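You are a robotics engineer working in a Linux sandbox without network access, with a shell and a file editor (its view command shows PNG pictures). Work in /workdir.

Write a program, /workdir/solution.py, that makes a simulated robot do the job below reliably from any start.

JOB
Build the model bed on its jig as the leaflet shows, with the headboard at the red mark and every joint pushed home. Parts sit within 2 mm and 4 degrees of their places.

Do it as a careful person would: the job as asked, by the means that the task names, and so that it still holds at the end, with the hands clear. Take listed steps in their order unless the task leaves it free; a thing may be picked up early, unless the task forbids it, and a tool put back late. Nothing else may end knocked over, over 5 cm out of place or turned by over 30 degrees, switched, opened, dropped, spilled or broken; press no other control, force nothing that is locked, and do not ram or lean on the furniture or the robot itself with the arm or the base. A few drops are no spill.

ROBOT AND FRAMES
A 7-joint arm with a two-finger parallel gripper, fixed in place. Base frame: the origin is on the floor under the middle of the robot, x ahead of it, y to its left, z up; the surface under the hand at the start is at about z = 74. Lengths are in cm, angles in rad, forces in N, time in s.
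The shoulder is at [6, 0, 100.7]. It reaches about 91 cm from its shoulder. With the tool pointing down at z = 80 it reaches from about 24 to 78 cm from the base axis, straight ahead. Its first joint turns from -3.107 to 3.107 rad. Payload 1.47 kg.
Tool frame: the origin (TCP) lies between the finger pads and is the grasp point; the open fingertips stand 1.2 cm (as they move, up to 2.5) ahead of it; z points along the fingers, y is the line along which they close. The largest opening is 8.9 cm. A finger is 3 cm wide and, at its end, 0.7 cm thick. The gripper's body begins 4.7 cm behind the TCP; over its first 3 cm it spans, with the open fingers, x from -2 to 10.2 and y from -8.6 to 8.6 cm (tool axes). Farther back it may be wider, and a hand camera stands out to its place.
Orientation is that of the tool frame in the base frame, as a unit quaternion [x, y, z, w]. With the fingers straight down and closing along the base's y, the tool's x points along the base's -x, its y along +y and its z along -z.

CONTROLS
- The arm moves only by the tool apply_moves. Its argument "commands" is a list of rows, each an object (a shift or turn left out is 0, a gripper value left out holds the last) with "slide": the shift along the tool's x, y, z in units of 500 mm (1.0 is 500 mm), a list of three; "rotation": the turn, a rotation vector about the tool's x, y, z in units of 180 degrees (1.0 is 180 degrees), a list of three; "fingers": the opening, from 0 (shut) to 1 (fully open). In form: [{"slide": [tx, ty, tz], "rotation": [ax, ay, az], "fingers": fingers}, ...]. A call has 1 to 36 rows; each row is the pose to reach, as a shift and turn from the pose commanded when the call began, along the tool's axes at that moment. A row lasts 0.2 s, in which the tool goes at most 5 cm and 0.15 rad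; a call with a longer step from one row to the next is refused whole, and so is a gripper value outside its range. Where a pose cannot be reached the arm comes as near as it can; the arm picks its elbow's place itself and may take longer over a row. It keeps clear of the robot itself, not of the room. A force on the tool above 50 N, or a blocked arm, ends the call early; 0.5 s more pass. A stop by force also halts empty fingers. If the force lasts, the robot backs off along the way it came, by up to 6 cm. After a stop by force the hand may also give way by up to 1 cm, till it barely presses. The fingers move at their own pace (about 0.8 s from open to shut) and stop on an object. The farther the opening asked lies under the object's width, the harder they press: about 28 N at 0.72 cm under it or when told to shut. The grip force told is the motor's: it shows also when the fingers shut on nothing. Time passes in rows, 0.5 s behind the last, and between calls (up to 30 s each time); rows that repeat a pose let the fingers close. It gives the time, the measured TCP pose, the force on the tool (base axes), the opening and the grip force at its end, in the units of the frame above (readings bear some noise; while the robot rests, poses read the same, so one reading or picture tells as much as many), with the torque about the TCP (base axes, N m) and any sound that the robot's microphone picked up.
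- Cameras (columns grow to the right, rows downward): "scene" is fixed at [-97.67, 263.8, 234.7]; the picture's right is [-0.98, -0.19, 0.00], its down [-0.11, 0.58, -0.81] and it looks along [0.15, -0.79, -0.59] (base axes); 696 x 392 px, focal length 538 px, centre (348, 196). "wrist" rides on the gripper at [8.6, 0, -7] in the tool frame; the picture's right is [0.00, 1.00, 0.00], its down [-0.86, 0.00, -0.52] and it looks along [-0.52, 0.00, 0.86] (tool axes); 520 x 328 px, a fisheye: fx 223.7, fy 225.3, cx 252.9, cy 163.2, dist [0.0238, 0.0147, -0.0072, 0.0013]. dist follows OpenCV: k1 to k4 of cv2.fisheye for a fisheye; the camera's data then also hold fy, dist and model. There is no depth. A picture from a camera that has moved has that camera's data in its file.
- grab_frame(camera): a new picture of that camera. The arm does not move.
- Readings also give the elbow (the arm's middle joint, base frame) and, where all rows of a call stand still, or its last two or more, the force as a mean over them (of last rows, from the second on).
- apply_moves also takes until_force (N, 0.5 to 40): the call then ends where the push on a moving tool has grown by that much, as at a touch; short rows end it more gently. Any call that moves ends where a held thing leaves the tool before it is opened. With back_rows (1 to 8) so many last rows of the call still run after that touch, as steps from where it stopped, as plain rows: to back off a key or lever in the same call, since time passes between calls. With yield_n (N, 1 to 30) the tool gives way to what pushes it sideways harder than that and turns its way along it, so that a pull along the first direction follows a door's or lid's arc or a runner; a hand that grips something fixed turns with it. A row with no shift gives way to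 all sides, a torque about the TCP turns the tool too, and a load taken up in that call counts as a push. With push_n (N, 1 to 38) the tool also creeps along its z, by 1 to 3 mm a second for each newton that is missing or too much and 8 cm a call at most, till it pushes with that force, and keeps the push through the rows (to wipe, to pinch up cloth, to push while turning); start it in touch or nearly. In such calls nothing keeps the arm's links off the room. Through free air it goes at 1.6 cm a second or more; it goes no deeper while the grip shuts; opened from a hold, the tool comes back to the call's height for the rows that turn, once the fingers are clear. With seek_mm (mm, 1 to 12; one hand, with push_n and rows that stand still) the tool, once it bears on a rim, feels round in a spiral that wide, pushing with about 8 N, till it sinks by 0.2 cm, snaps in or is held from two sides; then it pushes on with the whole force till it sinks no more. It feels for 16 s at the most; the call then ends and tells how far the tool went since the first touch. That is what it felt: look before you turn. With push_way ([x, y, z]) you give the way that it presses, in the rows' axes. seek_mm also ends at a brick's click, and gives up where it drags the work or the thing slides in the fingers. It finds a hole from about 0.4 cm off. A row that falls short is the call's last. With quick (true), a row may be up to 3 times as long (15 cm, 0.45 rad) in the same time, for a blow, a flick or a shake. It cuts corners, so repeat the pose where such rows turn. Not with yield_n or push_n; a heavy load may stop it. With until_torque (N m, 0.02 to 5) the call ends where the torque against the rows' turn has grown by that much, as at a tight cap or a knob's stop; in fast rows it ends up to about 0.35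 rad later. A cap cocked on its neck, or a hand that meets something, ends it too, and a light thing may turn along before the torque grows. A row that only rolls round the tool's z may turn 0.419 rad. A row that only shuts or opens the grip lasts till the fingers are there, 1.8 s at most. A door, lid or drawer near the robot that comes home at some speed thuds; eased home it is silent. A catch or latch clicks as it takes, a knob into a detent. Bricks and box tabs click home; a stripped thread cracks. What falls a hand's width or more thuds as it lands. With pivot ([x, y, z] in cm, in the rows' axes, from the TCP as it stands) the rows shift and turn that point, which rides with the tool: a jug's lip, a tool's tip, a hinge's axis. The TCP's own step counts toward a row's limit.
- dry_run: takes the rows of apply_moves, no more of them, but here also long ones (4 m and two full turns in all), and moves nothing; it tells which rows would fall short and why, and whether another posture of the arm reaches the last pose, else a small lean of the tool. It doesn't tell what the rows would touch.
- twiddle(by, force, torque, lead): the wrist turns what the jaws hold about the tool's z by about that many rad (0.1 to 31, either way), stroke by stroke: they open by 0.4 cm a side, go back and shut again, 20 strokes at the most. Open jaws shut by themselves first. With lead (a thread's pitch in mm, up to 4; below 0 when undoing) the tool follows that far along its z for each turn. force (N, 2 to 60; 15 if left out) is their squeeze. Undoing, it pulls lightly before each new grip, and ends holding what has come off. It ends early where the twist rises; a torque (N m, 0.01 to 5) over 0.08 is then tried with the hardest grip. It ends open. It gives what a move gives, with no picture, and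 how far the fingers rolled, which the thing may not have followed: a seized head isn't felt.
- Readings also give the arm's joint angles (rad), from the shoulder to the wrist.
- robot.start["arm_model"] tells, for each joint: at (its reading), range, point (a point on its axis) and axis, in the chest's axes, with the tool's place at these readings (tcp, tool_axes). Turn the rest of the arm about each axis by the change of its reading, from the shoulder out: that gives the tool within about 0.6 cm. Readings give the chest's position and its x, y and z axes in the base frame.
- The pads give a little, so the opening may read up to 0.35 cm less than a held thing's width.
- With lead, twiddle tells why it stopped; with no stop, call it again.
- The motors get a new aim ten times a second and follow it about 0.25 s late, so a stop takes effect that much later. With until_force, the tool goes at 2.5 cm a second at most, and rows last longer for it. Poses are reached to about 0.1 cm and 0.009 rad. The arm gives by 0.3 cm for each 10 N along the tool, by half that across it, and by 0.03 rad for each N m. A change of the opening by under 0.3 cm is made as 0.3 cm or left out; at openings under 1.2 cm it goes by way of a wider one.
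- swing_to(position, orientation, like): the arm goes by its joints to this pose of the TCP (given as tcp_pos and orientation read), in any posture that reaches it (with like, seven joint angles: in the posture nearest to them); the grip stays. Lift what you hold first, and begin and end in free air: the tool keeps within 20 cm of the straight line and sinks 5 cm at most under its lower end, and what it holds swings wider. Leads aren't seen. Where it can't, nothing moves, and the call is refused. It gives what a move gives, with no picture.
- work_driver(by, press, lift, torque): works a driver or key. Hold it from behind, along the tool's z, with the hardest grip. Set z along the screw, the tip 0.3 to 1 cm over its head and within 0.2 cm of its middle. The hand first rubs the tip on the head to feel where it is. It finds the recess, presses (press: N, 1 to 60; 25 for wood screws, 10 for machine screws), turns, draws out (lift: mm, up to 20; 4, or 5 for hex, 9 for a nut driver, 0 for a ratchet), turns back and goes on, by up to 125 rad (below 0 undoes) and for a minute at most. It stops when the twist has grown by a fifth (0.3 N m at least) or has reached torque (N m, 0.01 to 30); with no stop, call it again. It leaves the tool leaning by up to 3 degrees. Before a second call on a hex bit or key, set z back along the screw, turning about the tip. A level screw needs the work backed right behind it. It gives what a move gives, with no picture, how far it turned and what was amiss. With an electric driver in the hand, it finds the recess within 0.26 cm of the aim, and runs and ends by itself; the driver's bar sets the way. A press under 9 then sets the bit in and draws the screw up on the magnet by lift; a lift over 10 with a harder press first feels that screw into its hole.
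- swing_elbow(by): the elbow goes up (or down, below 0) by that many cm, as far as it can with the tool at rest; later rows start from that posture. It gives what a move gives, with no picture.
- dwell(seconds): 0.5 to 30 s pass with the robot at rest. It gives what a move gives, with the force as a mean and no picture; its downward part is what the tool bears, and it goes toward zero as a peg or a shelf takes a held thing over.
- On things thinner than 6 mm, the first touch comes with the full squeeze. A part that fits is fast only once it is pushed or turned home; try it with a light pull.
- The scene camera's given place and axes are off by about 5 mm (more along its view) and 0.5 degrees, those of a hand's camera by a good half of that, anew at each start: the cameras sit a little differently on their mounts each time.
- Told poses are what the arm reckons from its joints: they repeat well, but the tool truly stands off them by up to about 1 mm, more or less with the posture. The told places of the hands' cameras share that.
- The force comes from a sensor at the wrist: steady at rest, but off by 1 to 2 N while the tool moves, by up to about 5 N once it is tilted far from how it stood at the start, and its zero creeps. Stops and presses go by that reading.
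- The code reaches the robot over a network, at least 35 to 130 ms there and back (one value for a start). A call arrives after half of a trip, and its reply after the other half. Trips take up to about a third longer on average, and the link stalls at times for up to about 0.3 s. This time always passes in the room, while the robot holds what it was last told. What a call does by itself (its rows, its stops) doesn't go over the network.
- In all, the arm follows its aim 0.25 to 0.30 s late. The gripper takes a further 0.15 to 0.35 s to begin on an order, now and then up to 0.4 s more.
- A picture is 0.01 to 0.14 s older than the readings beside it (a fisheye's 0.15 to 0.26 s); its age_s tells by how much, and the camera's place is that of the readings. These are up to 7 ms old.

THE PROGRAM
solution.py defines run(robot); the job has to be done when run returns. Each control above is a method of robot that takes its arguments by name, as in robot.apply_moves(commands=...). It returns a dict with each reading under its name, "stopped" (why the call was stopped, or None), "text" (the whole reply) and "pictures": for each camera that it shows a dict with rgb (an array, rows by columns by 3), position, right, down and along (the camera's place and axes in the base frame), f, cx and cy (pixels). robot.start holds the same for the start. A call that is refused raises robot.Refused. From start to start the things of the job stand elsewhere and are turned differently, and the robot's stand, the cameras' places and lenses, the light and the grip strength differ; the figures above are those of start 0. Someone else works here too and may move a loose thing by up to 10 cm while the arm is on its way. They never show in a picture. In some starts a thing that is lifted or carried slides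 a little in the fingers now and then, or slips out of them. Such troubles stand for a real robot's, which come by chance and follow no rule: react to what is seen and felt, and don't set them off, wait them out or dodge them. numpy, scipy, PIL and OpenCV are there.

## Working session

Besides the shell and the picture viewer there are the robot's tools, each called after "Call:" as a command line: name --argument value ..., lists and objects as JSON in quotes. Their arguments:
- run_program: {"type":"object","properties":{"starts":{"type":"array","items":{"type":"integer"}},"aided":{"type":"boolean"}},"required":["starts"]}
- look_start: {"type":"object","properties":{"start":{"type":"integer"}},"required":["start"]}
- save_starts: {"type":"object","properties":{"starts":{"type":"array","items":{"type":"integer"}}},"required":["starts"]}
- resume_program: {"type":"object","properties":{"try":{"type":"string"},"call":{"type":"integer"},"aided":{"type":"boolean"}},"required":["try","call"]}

Start 0 reads:
clock: 0.0
tcp_pos: [44.1, -14.12, 98.22]
orientation: [-0.001, 1.0, 0.0, 0.0]
contact_force: [0.0, 0.0, 0.0]
torque: [0.0, 0.0, 0.0]
grip_width: 8.88
finger_force: 0.0
joint angles: [-1.873, -0.867, 1.161, 2.168, 0.78, 1.457, 2.136]
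elbow: [16.8, 18.61, 121.32]
chest position: [0.0, 0.01, 100.7]
chest axes: [[1.0, 0.0004, 0.0], [-0.0004, 1.0, 0.0], [0.0, 0.0, 1.0]]
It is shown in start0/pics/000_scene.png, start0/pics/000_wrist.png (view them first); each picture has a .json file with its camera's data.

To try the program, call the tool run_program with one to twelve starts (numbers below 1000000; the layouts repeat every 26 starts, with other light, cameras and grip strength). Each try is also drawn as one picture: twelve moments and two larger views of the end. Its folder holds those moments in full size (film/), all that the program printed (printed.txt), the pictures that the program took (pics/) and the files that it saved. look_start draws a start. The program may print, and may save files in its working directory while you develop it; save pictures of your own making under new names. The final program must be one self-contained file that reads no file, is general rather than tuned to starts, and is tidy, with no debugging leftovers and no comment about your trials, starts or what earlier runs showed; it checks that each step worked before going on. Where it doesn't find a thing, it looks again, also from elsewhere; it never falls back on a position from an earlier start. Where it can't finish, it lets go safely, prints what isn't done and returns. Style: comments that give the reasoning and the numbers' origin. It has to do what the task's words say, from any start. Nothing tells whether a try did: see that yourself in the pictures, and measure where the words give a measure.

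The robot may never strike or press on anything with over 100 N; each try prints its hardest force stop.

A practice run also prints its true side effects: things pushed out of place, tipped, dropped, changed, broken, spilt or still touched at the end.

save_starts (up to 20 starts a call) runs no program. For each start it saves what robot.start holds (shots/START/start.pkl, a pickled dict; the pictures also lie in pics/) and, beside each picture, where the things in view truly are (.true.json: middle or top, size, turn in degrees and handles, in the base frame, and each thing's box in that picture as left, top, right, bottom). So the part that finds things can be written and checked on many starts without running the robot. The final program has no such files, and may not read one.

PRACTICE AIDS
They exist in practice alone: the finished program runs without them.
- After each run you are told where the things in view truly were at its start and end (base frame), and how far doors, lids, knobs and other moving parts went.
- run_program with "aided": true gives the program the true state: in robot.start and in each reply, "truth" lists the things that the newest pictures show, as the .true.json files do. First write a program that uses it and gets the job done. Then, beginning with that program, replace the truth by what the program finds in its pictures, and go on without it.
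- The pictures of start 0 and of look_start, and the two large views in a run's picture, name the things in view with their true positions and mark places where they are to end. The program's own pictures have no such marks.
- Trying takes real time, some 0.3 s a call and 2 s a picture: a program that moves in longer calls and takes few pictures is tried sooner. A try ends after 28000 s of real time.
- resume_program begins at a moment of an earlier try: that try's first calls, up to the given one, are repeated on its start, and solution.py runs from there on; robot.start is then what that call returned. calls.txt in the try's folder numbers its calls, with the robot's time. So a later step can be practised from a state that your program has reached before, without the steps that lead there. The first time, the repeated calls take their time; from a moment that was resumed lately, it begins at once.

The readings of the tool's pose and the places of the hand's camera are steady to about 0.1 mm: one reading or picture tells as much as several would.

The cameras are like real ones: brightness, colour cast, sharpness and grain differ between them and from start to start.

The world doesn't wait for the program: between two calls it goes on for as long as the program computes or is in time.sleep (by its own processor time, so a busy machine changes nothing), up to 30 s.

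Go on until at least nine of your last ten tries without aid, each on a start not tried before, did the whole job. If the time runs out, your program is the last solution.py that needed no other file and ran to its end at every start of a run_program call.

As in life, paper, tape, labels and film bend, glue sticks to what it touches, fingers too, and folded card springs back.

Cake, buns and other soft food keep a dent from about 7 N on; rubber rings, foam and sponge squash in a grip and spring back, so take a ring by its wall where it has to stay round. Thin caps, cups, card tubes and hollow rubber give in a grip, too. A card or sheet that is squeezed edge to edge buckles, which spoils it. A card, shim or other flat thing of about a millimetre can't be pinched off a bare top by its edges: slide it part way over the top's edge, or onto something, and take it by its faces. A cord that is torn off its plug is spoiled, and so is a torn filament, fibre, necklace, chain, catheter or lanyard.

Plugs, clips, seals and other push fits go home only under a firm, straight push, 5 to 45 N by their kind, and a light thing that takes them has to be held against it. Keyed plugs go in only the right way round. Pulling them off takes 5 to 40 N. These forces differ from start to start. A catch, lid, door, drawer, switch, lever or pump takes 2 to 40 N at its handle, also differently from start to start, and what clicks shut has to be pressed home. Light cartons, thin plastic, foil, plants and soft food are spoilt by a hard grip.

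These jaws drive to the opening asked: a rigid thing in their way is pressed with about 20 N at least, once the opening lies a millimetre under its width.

```bash
cd /workdir; ls -laR . | head -50; cat start0/pics/*.json; nproc; free -g; python3 -c "import cv2, numpy, scipy; print(cv2.__version__, numpy.__version__, scipy.__version__)"
```

```text
.:
total 16
drwxr-xr-x  4 agent agent 4096 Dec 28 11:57 .
drwxr-xr-x 22 root  root  4096 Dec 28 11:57 ..
drwxr-xr-x  2 agent agent 4096 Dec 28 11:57 pics
drwxr-xr-x  3 agent agent 4096 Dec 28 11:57 start0

./pics:
total 8
drwxr-xr-x 2 agent agent 4096 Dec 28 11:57 .
drwxr-xr-x 4 agent agent 4096 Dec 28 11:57 ..

./start0:
total 12
drwxr-xr-x 3 agent agent 4096 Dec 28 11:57 .
drwxr-xr-x 4 agent agent 4096 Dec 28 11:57 ..
drwxr-xr-x 2 agent agent 4096 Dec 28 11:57 pics

./start0/pics:
total 752
drwxr-xr-x 2 agent agent   4096 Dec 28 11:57 .
drwxr-xr-x 3 agent agent   4096 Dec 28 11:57 ..
-rw-r--r-- 1 agent agent    197 Jan  1  1970 000_scene.json
-rw-r--r-- 1 agent agent 493831 Jan  1  1970 000_scene.png
-rw-r--r-- 1 agent agent    269 Jan  1  1970 000_wrist.json
-rw-r--r-- 1 agent agent 256159 Jan  1  1970 000_wrist.png
{"position": [-97.67, 263.8, 234.7], "right": [-0.9825, -0.1865, 0.0], "down": [-0.1105, 0.5822, -0.8055], "along": [0.1502, -0.7913, -0.5926], "f": 538.5, "cx": 348.0, "cy": 196.0, "age_s": 0.046}{"position": [35.38, -14.09, 105.08], "right": [-0.0013, 1.0, 0.0003], "down": [0.8565, 0.001, 0.5163], "along": [0.5163, 0.0009, -0.8565], "f": 223.7, "cx": 252.9, "cy": 163.2, "fy": 225.3, "dist": [0.0238, 0.0147, -0.0072, 0.0013], "model": "fisheye", "age_s": 0.224}2
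               total        used        free      shared  buff/cache   available
Mem:               3           0           3           0           0           3
Swap:              0           0           0
4.12.0 2.3.5 1.16.1
```

View /workdir/start0/pics/000_scene.png

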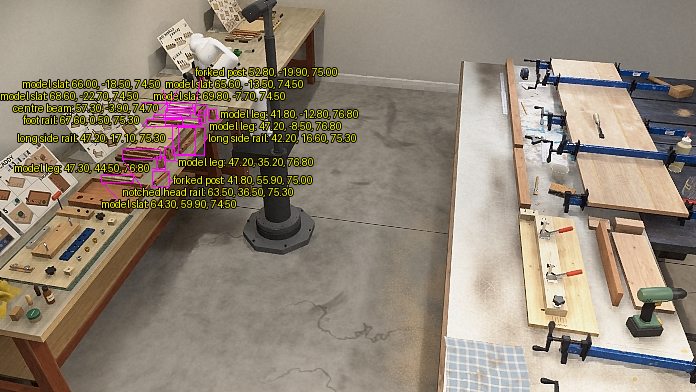

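View /workdir/start0/pics/000_wrist.png

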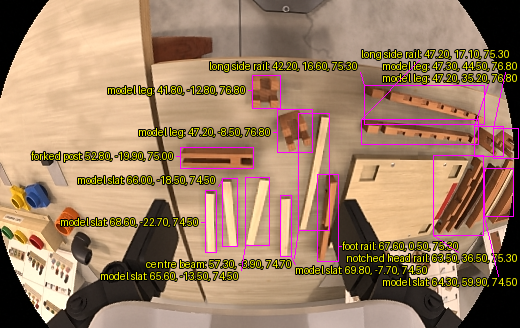

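Call:
save_starts --starts '[0,1,2,3,4,5,6,7,8,9,10,11,12,13,14,15,16,17,18,19]'

```text
shots/0: start.pkl, pics/000_scene.true.json, pics/000_wrist.true.json
shots/1: start.pkl, pics/000_scene.true.json, pics/000_wrist.true.json
shots/2: start.pkl, pics/000_scene.true.json, pics/000_wrist.true.json
shots/3: start.pkl, pics/000_scene.true.json, pics/000_wrist.true.json
shots/4: start.pkl, pics/000_scene.true.json, pics/000_wrist.true.json
shots/5: start.pkl, pics/000_scene.true.json, pics/000_wrist.true.json
shots/6: start.pkl, pics/000_scene.true.json, pics/000_wrist.true.json
shots/7: start.pkl, pics/000_scene.true.json, pics/000_wrist.true.json
shots/8: start.pkl, pics/000_scene.true.json, pics/000_wrist.true.json
shots/9: start.pkl, pics/000_scene.true.json, pics/000_wrist.true.json
shots/10: start.pkl, pics/000_scene.true.json, pics/000_wrist.true.json
shots/11: start.pkl, pics/000_scene.true.json, pics/000_wrist.true.json
shots/12: start.pkl, pics/000_scene.true.json, pics/000_wrist.true.json
shots/13: start.pkl, pics/000_scene.true.json, pics/000_wrist.true.json
shots/14: start.pkl, pics/000_scene.true.json, pics/000_wrist.true.json
shots/15: start.pkl, pics/000_scene.true.json, pics/000_wrist.true.json
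shots/16: start.pkl, pics/000_scene.true.json, pics/000_wrist.true.json
shots/17: start.pkl, pics/000_scene.true.json, pics/000_wrist.true.json
shots/18: start.pkl, pics/000_scene.true.json, pics/000_wrist.true.json
shots/19: start.pkl, pics/000_scene.true.json, pics/000_wrist.true.json
```

Call:
look_start --start 1

```text
clock: 0.0
tcp_pos: [49.73, -19.47, 99.22]
orientation: [-0.002, 1.0, -0.001, 0.001]
contact_force: [0.0, 0.0, 0.0]
torque: [0.0, 0.0, 0.0]
grip_width: 8.88
finger_force: 0.1
joint angles: [-0.309, 0.012, -0.112, 1.953, 0.0, 1.173, 2.717]
elbow: [11.18, -2.2, 129.91]
chest position: [0.0, -0.01, 100.7]
chest axes: [[1.0, 0.0004, 0.0], [-0.0004, 1.0, 0.0], [0.0, 0.0, 1.0]]
pictures: runs/002_start1/pics/000_scene.png, runs/002_start1/pics/000_wrist.png
```

```bash
cd /workdir; ls -R shots/0 runs; cat shots/0/pics/000_wrist.true.json; echo; cat shots/0/pics/000_scene.true.json; python3 -c "
import pickle
d=pickle.load(open('shots/0/start.pkl','rb'))
for k,v in d.items():
    if k!='pictures': print(k,':',v)
"
```

```text
runs:
002_start1

runs/002_start1:
pics

runs/002_start1/pics:
000_scene.json
000_scene.png
000_wrist.json
000_wrist.png

shots/0:
pics
start.pkl

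shots/0/pics:
000_scene.json
000_scene.png
000_scene.true.json
000_wrist.json
000_wrist.png
000_wrist.true.json
{"time_s": 0.0, "things": [{"name": "model leg", "centre": [47.2, 35.2, 76.8], "size": [3.2, 3.2, 5.6], "yaw": -20.0, "tilt": 0, "foot_top_z": [74.0, 79.6], "box": [474, 126, 503, 156]}, {"name": "model leg", "centre": [47.3, 44.5, 76.8], "size": [3.2, 3.2, 5.6], "yaw": -52.0, "tilt": 0, "foot_top_z": [74.0, 79.6], "box": [493, 128, 518, 158]}, {"name": "model leg", "centre": [41.8, -12.8, 76.8], "size": [3.2, 3.2, 5.6], "yaw": 90.0, "tilt": 0, "foot_top_z": [74.0, 79.6], "box": [252, 75, 280, 108]}, {"name": "model leg", "centre": [47.2, -8.5, 76.8], "size": [3.2, 3.2, 5.6], "yaw": 21.0, "tilt": 0, "foot_top_z": [74.0, 79.6], "box": [277, 109, 312, 152]}, {"name": "long side rail", "centre": [42.2, 16.6, 75.3], "size": [28.2, 1.2, 2.6], "yaw": 86.0, "tilt": 0, "foot_top_z": [74.0, 76.6], "box": [364, 85, 484, 124]}, {"name": "long side rail", "centre": [47.2, 17.1, 75.3], "size": [28.2, 1.2, 2.6], "yaw": -91.0, "tilt": 0, "foot_top_z": [74.0, 76.6], "box": [361, 119, 478, 144]}, {"name": "foot rail", "centre": [67.6, 0.5, 75.3], "size": [22.2, 1.2, 2.6], "yaw": -174.0, "tilt": 0, "foot_top_z": [74.0, 76.6], "box": [317, 174, 338, 261]}, {"name": "notched head rail", "centre": [63.5, 36.5, 75.3], "size": [22.2, 1.2, 2.6], "yaw": 177.0, "tilt": 0, "foot_top_z": [74.0, 76.6], "box": [433, 155, 483, 235]}, {"name": "centre beam", "centre": [57.3, -3.9, 74.7], "size": [23.1, 1.2, 1.4], "yaw": -1.0, "tilt": 0, "foot_top_z": [74.0, 75.4], "box": [298, 113, 329, 230]}, {"name": "model slat", "centre": [69.8, -7.7, 74.5], "size": [17.1, 1.6, 1.0], "yaw": 4.0, "tilt": 0, "foot_top_z": [74.0, 75.0], "box": [280, 195, 291, 256]}, {"name": "model slat", "centre": [65.6, -13.5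, 74.5], "size": [17.1, 1.6, 1.0], "yaw": -9.0, "tilt": 0, "foot_top_z": [74.0, 75.0], "box": [245, 177, 269, 245]}, {"name": "model slat", "centre": [66.0, -18.5, 74.5], "size": [17.1, 1.6, 1.0], "yaw": 1.0, "tilt": 0, "foot_top_z": [74.0, 75.0], "box": [222, 178, 237, 246]}, {"name": "model slat", "centre": [68.6, -22.7, 74.5], "size": [17.1, 1.6, 1.0], "yaw": -6.0, "tilt": 0, "foot_top_z": [74.0, 75.0], "box": [205, 190, 216, 252]}, {"name": "model slat", "centre": [64.3, 59.9, 74.5], "size": [17.1, 1.6, 1.0], "yaw": 1.0, "tilt": 0, "foot_top_z": [74.0, 75.0], "box": [484, 168, 513, 216]}, {"name": "forked post", "centre": [41.8, 55.9, 75.0], "size": [2.4, 2.0, 11.2], "yaw": -7.0, "tilt": 90, "foot_top_z": [74.0, 76.0]}, {"name": "forked post", "centre": [52.8, -19.9, 75.0], "size": [2.4, 2.0, 11.2], "yaw": -1.0, "tilt": 90, "foot_top_z": [74.0, 76.0], "box": [180, 147, 253, 168]}]}
{"time_s": 0.0, "things": [{"name": "model leg", "centre": [47.2, 35.2, 76.8], "size": [3.2, 3.2, 5.6], "yaw": -20.0, "tilt": 0, "foot_top_z": [74.0, 79.6], "box": [164, 147, 174, 160]}, {"name": "model leg", "centre": [47.3, 44.5, 76.8], "size": [3.2, 3.2, 5.6], "yaw": -52.0, "tilt": 0, "foot_top_z": [74.0, 79.6], "box": [156, 156, 165, 169]}, {"name": "model leg", "centre": [41.8, -12.8, 76.8], "size": [3.2, 3.2, 5.6], "yaw": 90.0, "tilt": 0, "foot_top_z": [74.0, 79.6], "box": [208, 109, 216, 120]}, {"name": "model leg", "centre": [47.2, -8.5, 76.8], "size": [3.2, 3.2, 5.6], "yaw": 21.0, "tilt": 0, "foot_top_z": [74.0, 79.6], "box": [198, 111, 205, 122]}, {"name": "long side rail", "centre": [42.2, 16.6, 75.3], "size": [28.2, 1.2, 2.6], "yaw": 86.0, "tilt": 0, "foot_top_z": [74.0, 76.6], "box": [178, 127, 204, 155]}, {"name": "long side rail", "centre": [47.2, 17.1, 75.3], "size": [28.2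, 1.2, 2.6], "yaw": -91.0, "tilt": 0, "foot_top_z": [74.0, 76.6], "box": [172, 126, 195, 154]}, {"name": "foot rail", "centre": [67.6, 0.5, 75.3], "size": [22.2, 1.2, 2.6], "yaw": -174.0, "tilt": 0, "foot_top_z": [74.0, 76.6], "box": [146, 119, 182, 126]}, {"name": "notched head rail", "centre": [63.5, 36.5, 75.3], "size": [22.2, 1.2, 2.6], "yaw": 177.0, "tilt": 0, "foot_top_z": [74.0, 76.6], "box": [122, 149, 160, 159]}, {"name": "centre beam", "centre": [57.3, -3.9, 74.7], "size": [23.1, 1.2, 1.4], "yaw": -1.0, "tilt": 0, "foot_top_z": [74.0, 75.4], "box": [165, 118, 201, 125]}, {"name": "model slat", "centre": [69.8, -7.7, 74.5], "size": [17.1, 1.6, 1.0], "yaw": 4.0, "tilt": 0, "foot_top_z": [74.0, 75.0], "box": [153, 115, 181, 119]}, {"name": "model slat", "centre": [65.6, -13.5, 74.5], "size": [17.1, 1.6, 1.0], "yaw": -9.0, "tilt": 0, "foot_top_z": [74.0, 75.0], "box": [165, 110, 190, 117]}, {"name": "model slat", "centre": [66.0, -18.5, 74.5], "size": [17.1, 1.6, 1.0], "yaw": 1.0, "tilt": 0, "foot_top_z": [74.0, 75.0], "box": [167, 107, 194, 112]}, {"name": "model slat", "centre": [68.6, -22.7, 74.5], "size": [17.1, 1.6, 1.0], "yaw": -6.0, "tilt": 0, "foot_top_z": [74.0, 75.0], "box": [167, 103, 192, 109]}, {"name": "model slat", "centre": [64.3, 59.9, 74.5], "size": [17.1, 1.6, 1.0], "yaw": 1.0, "tilt": 0, "foot_top_z": [74.0, 75.0], "box": [101, 175, 133, 182]}, {"name": "forked post", "centre": [41.8, 55.9, 75.0], "size": [2.4, 2.0, 11.2], "yaw": -7.0, "tilt": 90, "foot_top_z": [74.0, 76.0], "box": [152, 171, 169, 186]}, {"name": "forked post", "centre": [52.8, -19.9, 75.0], "size": [2.4, 2.0, 11.2], "yaw": -1.0, "tilt": 90, "foot_top_z": [74.0, 76.0], "box": [195, 105, 206, 115]}]}stopped : None
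text : clock: 0.0
tcp_pos: [44.1, -14.12, 98.22]
orientation: [-0.001, 1.0, 0.0, 0.0]
contact_force: [0.0, 0.0, 0.0]
torque: [0.0, 0.0, 0.0]
grip_width: 8.88
finger_force: 0.0
joint angles: [-1.873, -0.867, 1.161, 2.168, 0.78, 1.457, 2.136]
elbow: [16.8, 18.61, 121.32]
chest position: [0.0, 0.01, 100.7]
chest axes: [[1.0, 0.0004, 0.0], [-0.0004, 1.0, 0.0], [0.0, 0.0, 1.0]]
clock : 0.0
tcp_pos : [44.1, -14.12, 98.22]
orientation : [-0.001, 1.0, 0.0, 0.0]
contact_force : [0.0, 0.0, 0.0]
torque : [0.0, 0.0, 0.0]
grip_width : 8.88
finger_force : 0.0
joint angles : [-1.873, -0.867, 1.161, 2.168, 0.78, 1.457, 2.136]
elbow : [16.8, 18.61, 121.32]
chest position : [0.0, 0.01, 100.7]
chest axes : [[1.0, 0.0004, 0.0], [-0.0004, 1.0, 0.0], [0.0, 0.0, 1.0]]
arm_model : {'at': [-1.87256, -0.86691, 1.16012, 2.16805, 0.78034, 1.45822, 2.13558], 'range': [[-3.05433, 3.05433], [-2.02458, 2.05949], [-3.05433, 3.05433], [-0.05236, 3.15905], [-3.05433, 3.05433], [-1.65806, 3.10669], [-3.05433, 3.05433]], 'point': [[6.0, 0.0, 0.0], [6.0, 0.0, 0.0], [12.64, 21.33, 18.96], [16.83, 18.6, 20.56], [40.02, -7.72, 22.19], [40.02, -7.72, 22.19], [44.09, -14.13, 12.49]], 'axis': [[0.0, 0.0, 1.0], [0.9548, -0.2972, 0.0], [0.2265, 0.7279, 0.6472], [0.5575, 0.4479, -0.699], [0.533, -0.8387, -0.1123], [0.844, 0.5363, 0.0001], [0.0001, 0.0, -1.0]], 'slides': [False, False, False, False, False, False, False], 'tcp': [44.1, -14.13, -2.49], 'tool_axes': [[-1.0, -0.0014, -0.0001], [-0.0014, 1.0, 0.0], [0.0001, 0.0, -1.0]]}
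```

View /workdir/runs/002_start1/pics/000_wrist.png

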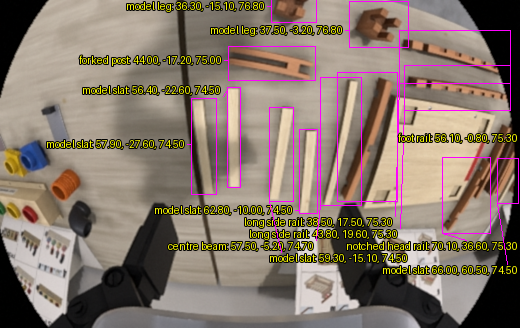

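```bash
cd /workdir; mkdir -p dev; cat > dev/layouts.py <<'E'
import json,pickle,numpy as np,cv2,sys
tiles=[]
for s in range(20):
    d=pickle.load(open(f'shots/{s}/start.pkl','rb'))
    T={}
    for c in ('scene','wrist'):
        for t in json.load(open(f'shots/{s}/pics/000_{c}.true.json'))['things']:
            T[(t['name'],tuple(t['centre']))]=t
    print(s,d['tcp_pos'],d['orientation'],len(T),d['chest_position'] if 'chest_position' in d else '')
    im=np.full((360,500,3),255,np.uint8)
    def P(x,y): return (int(500-(y+50)*4),int(360-(x-5)*4))
    for t in T.values():
        sx,sy,sz=t['size']
        if t['tilt']==90: sx,sy=sy,sz
        a=np.radians(t['yaw']);R=np.array([[np.cos(a),-np.sin(a)],[np.sin(a),np.cos(a)]])
        c=np.array([[1,1],[1,-1],[-1,-1],[-1,1]])*[sx/2,sy/2]@R.T+t['centre'][:2]
        col={'model leg':(0,0,200),'long side rail':(0,120,0),'foot rail':(200,0,0),'notched head rail':(200,0,200),'centre beam':(0,150,200),'model slat':(120,120,120),'forked post':(0,0,0)}.get(t['name'],(0,255,255))
        cv2.polylines(im,[np.array([P(*p) for p in c])],True,col,1)
    cv2.circle(im,P(*d['tcp_pos'][:2]),4,(0,0,255),-1)
    cv2.putText(im,str(s),(5,20),0,0.7,(0,0,0),2)
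    cv2.rectangle(im,(0,0),(499,359),(0,0,0),1)
    tiles.append(im)
cv2.imwrite('dev/lay.png',np.vstack([np.hstack(tiles[i:i+4]) for i in range(0,20,4)]))
im=cv2.imread('shots/0/pics/000_wrist.png');cv2.imwrite('dev/a.png',cv2.resize(im,None,fx=3,fy=3,interpolation=cv2.INTER_CUBIC))
im=cv2.imread('shots/0/pics/000_scene.png')[60:260,40:280];cv2.imwrite('dev/b.png',cv2.resize(im,None,fx=5,fy=5,interpolation=cv2.INTER_CUBIC))
E
python3 dev/layouts.py; python3 -c "
import pickle
d=pickle.load(open('shots/0/start.pkl','rb'));print(d.keys()); print({k:(v if k!='rgb' else v.shape) for k,v in d['pictures']['wrist'].items()})"; pip list 2>/dev/null; which gcc g++ cc
```

```text
0 [44.1, -14.12, 98.22] [-0.001, 1.0, 0.0, 0.0] 16 
1 [49.73, -19.47, 99.22] [-0.002, 1.0, -0.001, 0.001] 16 
2 [45.8, 6.94, 99.62] [0.001, 1.0, 0.001, 0.001] 16 
3 [39.23, -3.91, 105.0] [0.0, 1.0, 0.0, 0.0] 16 
4 [40.1, 10.04, 108.3] [0.0, 1.0, 0.0, 0.0] 16 
5 [40.59, 6.83, 106.09] [0.0, 1.0, 0.0, 0.0] 16 
6 [44.52, -12.78, 100.04] [-0.001, 1.0, 0.0, 0.0] 16 
7 [40.79, 26.47, 105.27] [0.0, 1.0, -0.001, -0.001] 16 
8 [49.21, -20.67, 99.03] [-0.002, 1.0, -0.001, -0.001] 16 
9 [40.1, 23.28, 106.05] [0.0, 1.0, 0.0, 0.0] 16 
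10 [45.73, -7.31, 99.04] [-0.001, 1.0, 0.0, 0.0] 16 
11 [47.6, -24.22, 101.65] [0.0, 1.0, 0.0, 0.0] 16 
12 [23.84, 26.45, 99.61] [0.0, 1.0, -0.001, 0.0] 16 
13 [43.53, 27.55, 104.3] [-0.001, 1.0, 0.0, 0.001] 16 
14 [38.49, -26.84, 99.57] [0.0, 1.0, 0.0, 0.0] 16 
15 [47.48, -17.21, 105.72] [0.0, 1.0, 0.0, 0.0] 16 
16 [44.51, -15.34, 107.42] [0.001, 1.0, 0.0, 0.0] 16 
17 [41.91, -19.71, 107.88] [-0.001, 1.0, 0.0, 0.001] 16 
18 [44.97, -11.01, 100.13] [0.002, 1.0, 0.002, 0.001] 16 
19 [37.22, 12.1, 100.35] [0.0, 1.0, 0.001, 0.0] 16 
dict_keys(['stopped', 'text', 'clock', 'tcp_pos', 'orientation', 'contact_force', 'torque', 'grip_width', 'finger_force', 'joint angles', 'elbow', 'chest position', 'chest axes', 'pictures', 'arm_model'])
{'position': array([ 35.38, -14.09, 105.08]), 'right': array([-1.3e-03,  1.0e+00,  3.0e-04]), 'down': array([0.8565, 0.001 , 0.5163]), 'along': array([ 0.5163,  0.0009, -0.8565]), 'f': 223.7, 'cx': 252.9, 'cy': 163.2, 'fy': 225.3, 'dist': array([ 0.0238,  0.0147, -0.0072,  0.0013]), 'model': 'fisheye', 'age_s': 0.224, 'rgb': (328, 520, 3)}which: no gcc in (/usr/local/sbin:/usr/local/bin:/usr/sbin:/usr/bin:/sbin:/bin)
which: no g++ in (/usr/local/sbin:/usr/local/bin:/usr/sbin:/usr/bin:/sbin:/bin)
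which: no cc in (/usr/local/sbin:/usr/local/bin:/usr/sbin:/usr/bin:/sbin:/bin)
```

View /workdir/dev/lay.png

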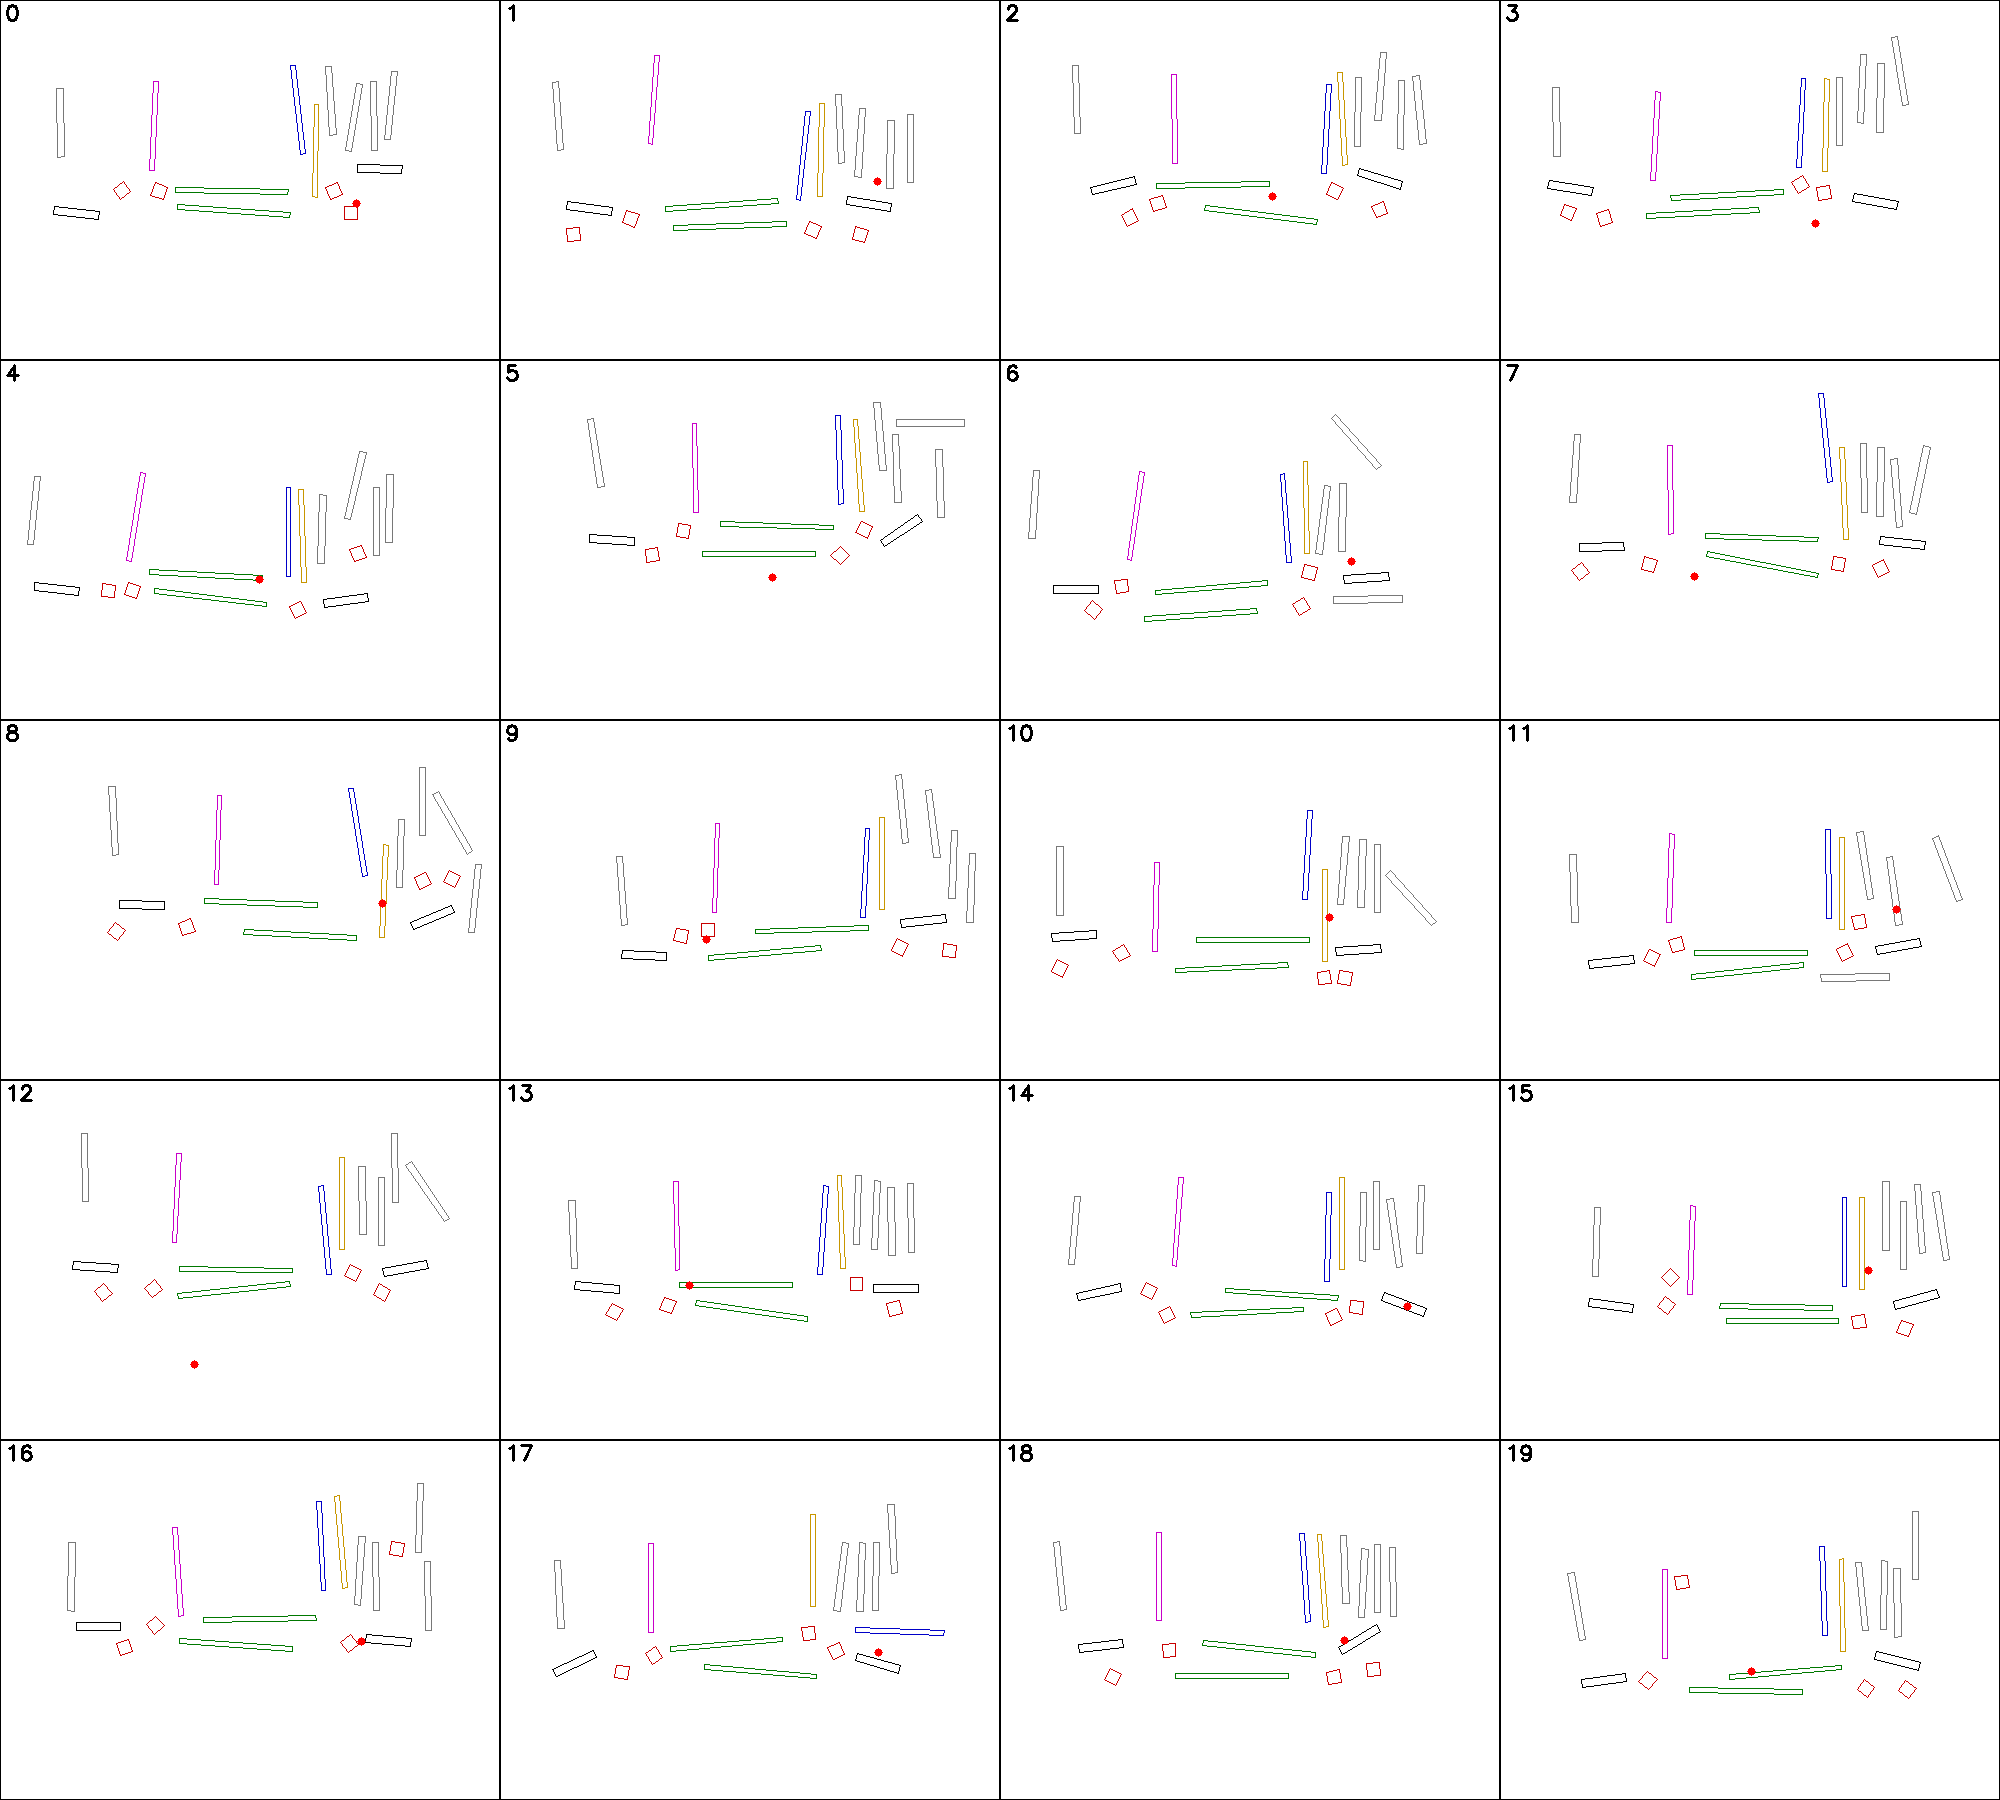

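View /workdir/dev/a.png

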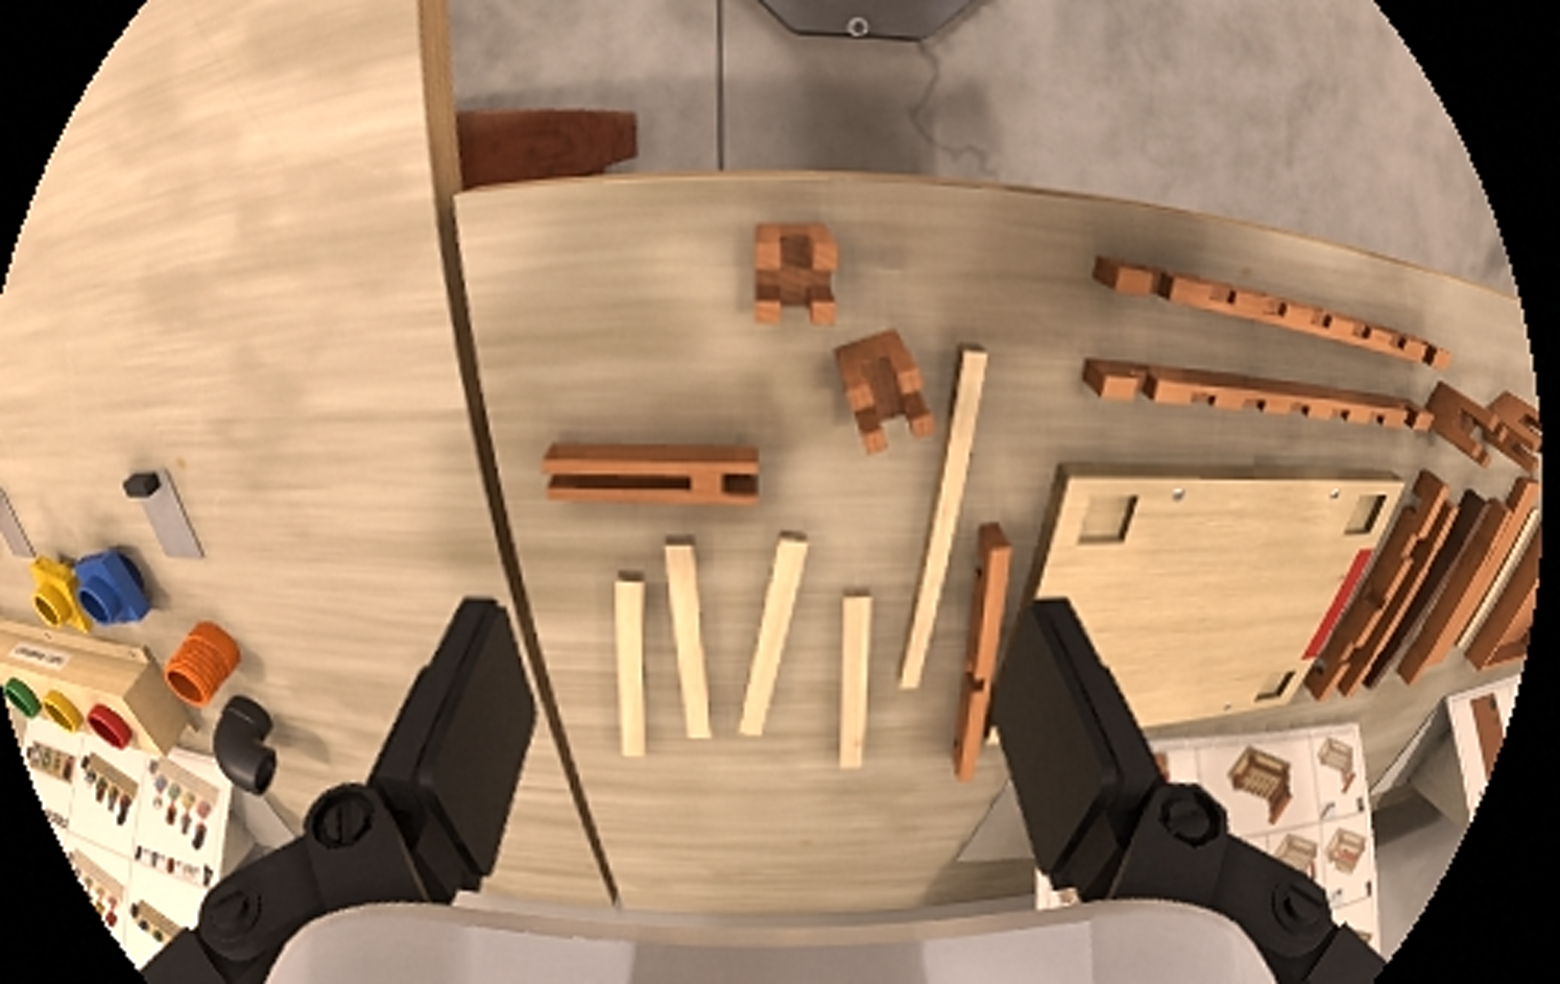

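View /workdir/dev/b.png

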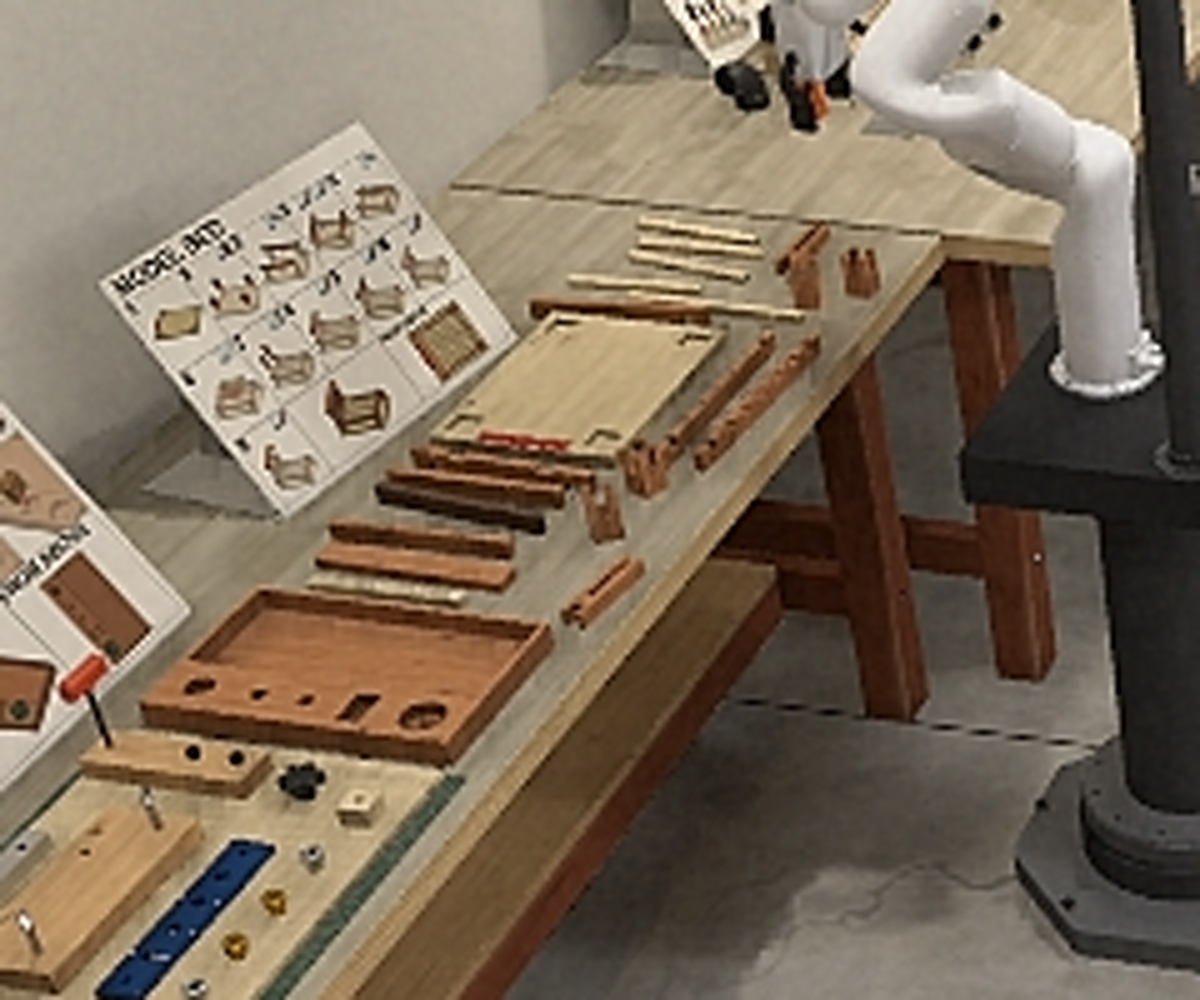

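```bash
cd /workdir; cat > dev/lib0.py <<'E'
import numpy as np, cv2, pickle, json
from scipy.spatial.transform import Rotation as Rot
DOWN = np.array([[-1.,0,0],[0,1,0],[0,0,-1]])
def Rz(a): return Rot.from_rotvec([0,0,a]).as_matrix()
def Ry(a): return Rot.from_rotvec([0,a,0]).as_matrix()
def Rx(a): return Rot.from_rotvec([a,0,0]).as_matrix()
CAMP=np.array([8.6,0,-7.])
class Arm:
    def __init__(s,robot):
        s.r=robot; s.take(robot.start); s.cp,s.cR=s.p.copy(),s.R.copy(); s.n=0; s.log=[]
    def take(s,o):
        s.o=o; s.p=np.array(o['tcp_pos'],float); s.R=Rot.from_quat(o['orientation']).as_matrix()
    def go(s,p,R=None,f=None,step=4.,astep=0.13,hold=0,**kw):
        p=np.array(p,float); R=s.cR if R is None else R
        while True:
            d=s.cR.T@(p-s.cp); w=Rot.from_matrix(s.cR.T@R).as_rotvec()
            n=max(1,int(np.ceil(np.linalg.norm(d)/step)),int(np.ceil(np.linalg.norm(w)/astep)))
            m=min(n,36-hold)
            rows=[dict(slide=list(d*k/n/50),rotation=list(w*k/n/np.pi)) for k in list(range(1,m+1))+[m]*hold]
            if f is not None:
                for r in rows: r['fingers']=f
            o=s.r.apply_moves(commands=rows,**kw); s.take(o)
            if o['stopped']:
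                print('STOP',o['stopped']); s.cp,s.cR=s.p.copy(),s.R.copy(); return o
            s.cp=s.cp+s.cR@d*m/n; s.cR=s.cR@Rot.from_rotvec(w*m/n).as_matrix()
            if m==n: return o
    def snap(s,name,cam='wrist'):
        o=s.r.grab_frame(camera=cam)
        pickle.dump((o,s.o),open(f'{name}.pkl','wb'))
        return o
E
cat dev/lib0.py > solution.py; cat >> solution.py <<'E'
def run(robot):
    a=Arm(robot)
    print(robot.start.get('truth'))
    def view(name,cam,pitch,yaw=0):
        R=Rz(yaw)@Ry(-pitch)@DOWN
        o=a.go(np.array(cam)-R@CAMP,R)
        print(name,'err',np.round(a.p-a.cp,2),np.round(Rot.from_matrix(a.R@a.cR.T).as_rotvec(),4),list(o['pictures']))
        o2=a.snap(name)
        print(o['text']); print(o2['text']); print(o2.get('truth'))
    view('v0',[45,17,115],0)
    view('v1',[62,17,108],0.2)
    view('v2',[68,8,100],0.25)
    view('v3',[68,17,100],0.25)
    view('v4',[68,26,100],0.25)
    view('v5',[55,17,105],-0.3)
    view('v6',[55,45,102],-0.3)
    view('v7',[55,45,98],-0.3,0.9)
    view('v8',[45,45,102],-0.3)
E
```

```text
(no output)
```

Call:
run_program --starts '[0]' --aided true

```text
start 0: the program ran to its end; ended at 17 s after 18 calls; force stops 0; side effects: none; picture: runs/003_start0/film.png
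truly, at the start (base frame, cm): model leg middle [47.2, 35.2, 76.8], turned -20.0 degrees; model leg middle [47.3, 44.5, 76.8], turned -52.0 degrees; model leg middle [41.8, -12.8, 76.8], turned 90.0 degrees; model leg middle [47.2, -8.5, 76.8], turned 21.0 degrees; long side rail middle [42.2, 16.6, 75.3], turned 86.0 degrees; long side rail middle [47.2, 17.1, 75.3], turned -91.0 degrees; foot rail middle [67.6, 0.5, 75.3], turned -174.0 degrees; notched head rail middle [63.5, 36.5, 75.3], turned 177.0 degrees; centre beam middle [57.3, -3.9, 74.7], turned -1.0 degrees; model slat middle [69.8, -7.7, 74.5], turned 4.0 degrees; model slat middle [65.6, -13.5, 74.5], turned -9.0 degrees; model slat middle [66.0, -18.5, 74.5], turned 1.0 degrees; model slat middle [68.6, -22.7, 74.5], turned -6.0 degrees; model slat middle [64.3, 59.9, 74.5], turned 1.0 degrees; forked post middle [41.8, 55.9, 75.0], turned -7.0 degrees; forked post middle [52.8, -19.9, 75.0], turned -1.0 degrees
truly, at the end (base frame, cm): model leg middle [47.2, 35.2, 76.8], turned -20.0 degrees; model leg middle [47.3, 44.5, 76.8], turned -52.0 degrees; model leg middle [41.8, -12.8, 76.8], turned 90.0 degrees; model leg middle [47.2, -8.5, 76.8], turned 21.0 degrees; long side rail middle [42.2, 16.6, 75.3], turned 86.0 degrees; long side rail middle [47.2, 17.1, 75.3], turned -91.0 degrees; foot rail middle [67.6, 0.5, 75.3], turned -174.0 degrees; notched head rail middle [63.5, 36.5, 75.3], turned 177.0 degrees; centre beam middle [57.3, -3.9, 74.7], turned -1.0 degrees; model slat middle [69.8, -7.7, 74.5], turned 4.0 degrees; model slat middle [65.6, -13.5, 74.5], turned -9.0 degrees; model slat middle [66.0, -18.5, 74.5], turned 1.0 degrees; model slat middle [68.6, -22.7, 74.5],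 turned -6.0 degrees; model slat middle [64.3, 59.9, 74.5], turned 1.0 degrees; forked post middle [41.8, 55.9, 75.0], turned -7.0 degrees; forked post middle [52.8, -19.9, 75.0], turned -1.0 degrees
989, 0.0, -0.15]
contact_force: [1.3, 0.4, 0.8]
torque: [-0.07, 0.16, 0.01]
grip_width: 8.88
finger_force: 0.0
joint angles: [-1.904, -1.534, 1.094, 1.491, 1.461, 2.335, 2.806]
elbow: [20.0, 26.1, 104.21]
joints allow a turn about the tool's z of: [0.175, -5.934]
chest position: [0.0, 0.01, 100.7]
chest axes: [[1.0, 0.0, 0.0], [0.0, 1.0, 0.0], [0.0, 0.0, 1.0]]
taken
[{'name': 'model leg', 'centre': [47.2, 35.2, 76.8], 'size': [3.2, 3.2, 5.6], 'yaw': -20.0, 'tilt': 0, 'foot_top_z': [74.0, 79.6]}, {'name': 'model leg', 'centre': [47.3, 44.5, 76.8], 'size': [3.2, 3.2, 5.6], 'yaw': -52.0, 'tilt': 0, 'foot_top_z': [74.0, 79.6]}, {'name': 'model leg', 'centre': [41.8, -12.8, 76.8], 'size': [3.2, 3.2, 5.6], 'yaw': 90.0, 'tilt': 0, 'foot_top_z': [74.0, 79.6]}, {'name': 'model leg', 'centre': [47.2, -8.5, 76.8], 'size': [3.2, 3.2, 5.6], 'yaw': 21.0, 'tilt': 0, 'foot_top_z': [74.0, 79.6]}, {'name': 'long side rail', 'centre': [42.2, 16.6, 75.3], 'size': [28.2, 1.2, 2.6], 'yaw': 86.0, 'tilt': 0, 'foot_top_z': [74.0, 76.6]}, {'name': 'long side rail', 'centre': [47.2, 17.1, 75.3], 'size': [28.2, 1.2, 2.6], 'yaw': -91.0, 'tilt': 0, 'foot_top_z': [74.0, 76.6]}, {'name': 'foot rail', 'centre': [67.6, 0.5, 75.3], 'size': [22.2, 1.2, 2.6], 'yaw': -174.0, 'tilt': 0, 'foot_top_z': [74.0, 76.6]}, {'name': 'notched head rail', 'centre': [63.5, 36.5, 75.3], 'size': [22.2, 1.2, 2.6], 'yaw': 177.0, 'tilt': 0, 'foot_top_z': [74.0, 76.6]}, {'name': 'centre beam', 'centre': [57.3, -3.9, 74.7], 'size': [23.1, 1.2, 1.4], 'yaw': -1.0, 'tilt': 0, 'foot_top_z': [74.0, 75.4]}, {'name': 'model slat', 'centre':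 [69.8, -7.7, 74.5], 'size': [17.1, 1.6, 1.0], 'yaw': 4.0, 'tilt': 0, 'foot_top_z': [74.0, 75.0]}, {'name': 'model slat', 'centre': [65.6, -13.5, 74.5], 'size': [17.1, 1.6, 1.0], 'yaw': -9.0, 'tilt': 0, 'foot_top_z': [74.0, 75.0]}, {'name': 'model slat', 'centre': [66.0, -18.5, 74.5], 'size': [17.1, 1.6, 1.0], 'yaw': 1.0, 'tilt': 0, 'foot_top_z': [74.0, 75.0]}, {'name': 'model slat', 'centre': [68.6, -22.7, 74.5], 'size': [17.1, 1.6, 1.0], 'yaw': -6.0, 'tilt': 0, 'foot_top_z': [74.0, 75.0]}, {'name': 'model slat', 'centre': [64.3, 59.9, 74.5], 'size': [17.1, 1.6, 1.0], 'yaw': 1.0, 'tilt': 0, 'foot_top_z': [74.0, 75.0]}, {'name': 'forked post', 'centre': [41.8, 55.9, 75.0], 'size': [2.4, 2.0, 11.2], 'yaw': -7.0, 'tilt': 90, 'foot_top_z': [74.0, 76.0]}, {'name': 'forked post', 'centre': [52.8, -19.9, 75.0], 'size': [2.4, 2.0, 11.2], 'yaw': -1.0, 'tilt': 90, 'foot_top_z': [74.0, 76.0]}]
```

```bash
cd /workdir; ls runs/003_start0 runs/003_start0/*/; grep -v "^\[{" runs/003_start0/printed.txt | grep -E "err|STOP"; cat runs/003_start0/calls.txt | head -5; cat > dev/vw.py <<'E'
import pickle,cv2,numpy as np,sys
def load(f):
    o=pickle.load(open(f,'rb'))
    if isinstance(o,tuple): o=o[0]
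    return list(o['pictures'].values())[0]
if __name__=='__main__':
    sc=float(sys.argv[1]); nc=int(sys.argv[2])
    ims=[cv2.resize(load(f)['rgb'][...,::-1],None,fx=sc,fy=sc,interpolation=cv2.INTER_CUBIC) for f in sys.argv[3:]]
    while len(ims)%nc: ims.append(ims[0]*0)
    cv2.imwrite('/workdir/dev/a.png',np.vstack([np.hstack(ims[i:i+nc]) for i in range(0,len(ims),nc)]))
E
python3 dev/vw.py 1.2 3 runs/003_start0/v?.pkl
```

```text
runs/003_start0:
calls.txt
film
film.png
pics
printed.txt
solution.py
v0.pkl
v1.pkl
v2.pkl
v3.pkl
v4.pkl
v5.pkl
v6.pkl
v7.pkl
v8.pkl

runs/003_start0/film/:
00_0s.png
01_0s.png
02_5s.png
03_5s.png
04_5s.png
05_11s.png
06_11s.png
07_17s.png
08_17s.png
09_17s.png
10_17s.png
11_17s.png

runs/003_start0/pics/:
000_scene.json
000_scene.png
000_wrist.json
000_wrist.png
002_wrist.json
002_wrist.png
004_wrist.json
004_wrist.png
007_wrist.json
007_wrist.png
009_wrist.json
009_wrist.png
011_wrist.json
011_wrist.png
014_wrist.json
014_wrist.png
016_wrist.json
016_wrist.png
018_wrist.json
018_wrist.png
021_wrist.json
021_wrist.png
v0 err [ 0.04 -0.04  0.01] [-0.004 -0.     0.   ] []
v1 err [-0.05  0.05 -0.07] [-0.0002  0.0076  0.002 ] []
v2 err [0.01 0.05 0.05] [0.006  0.0013 0.0007] []
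v3 err [ 0.03 -0.12  0.04] [ 0.0062 -0.0007 -0.0012] []
v4 err [-0.03 -7.27  0.02] [ 0.004  -0.0027  0.0005] []
v5 err [-0.02 -7.34 -0.01] [-0.004  -0.0009  0.0006] []
v6 err [ -0.14 -21.8    1.42] [-0.0008 -0.0029  0.0082] []
v7 err [ -0.15 -21.86   1.52] [-0.0004 -0.001   0.0085] []
v8 err [ -0.2  -21.86   1.43] [0.0012 0.001  0.0079] []
1 2.4 s apply_moves
2 2.4 s grab_frame
3 4.0 s apply_moves
4 4.1 s grab_frame
5 5.5 s apply_moves
```

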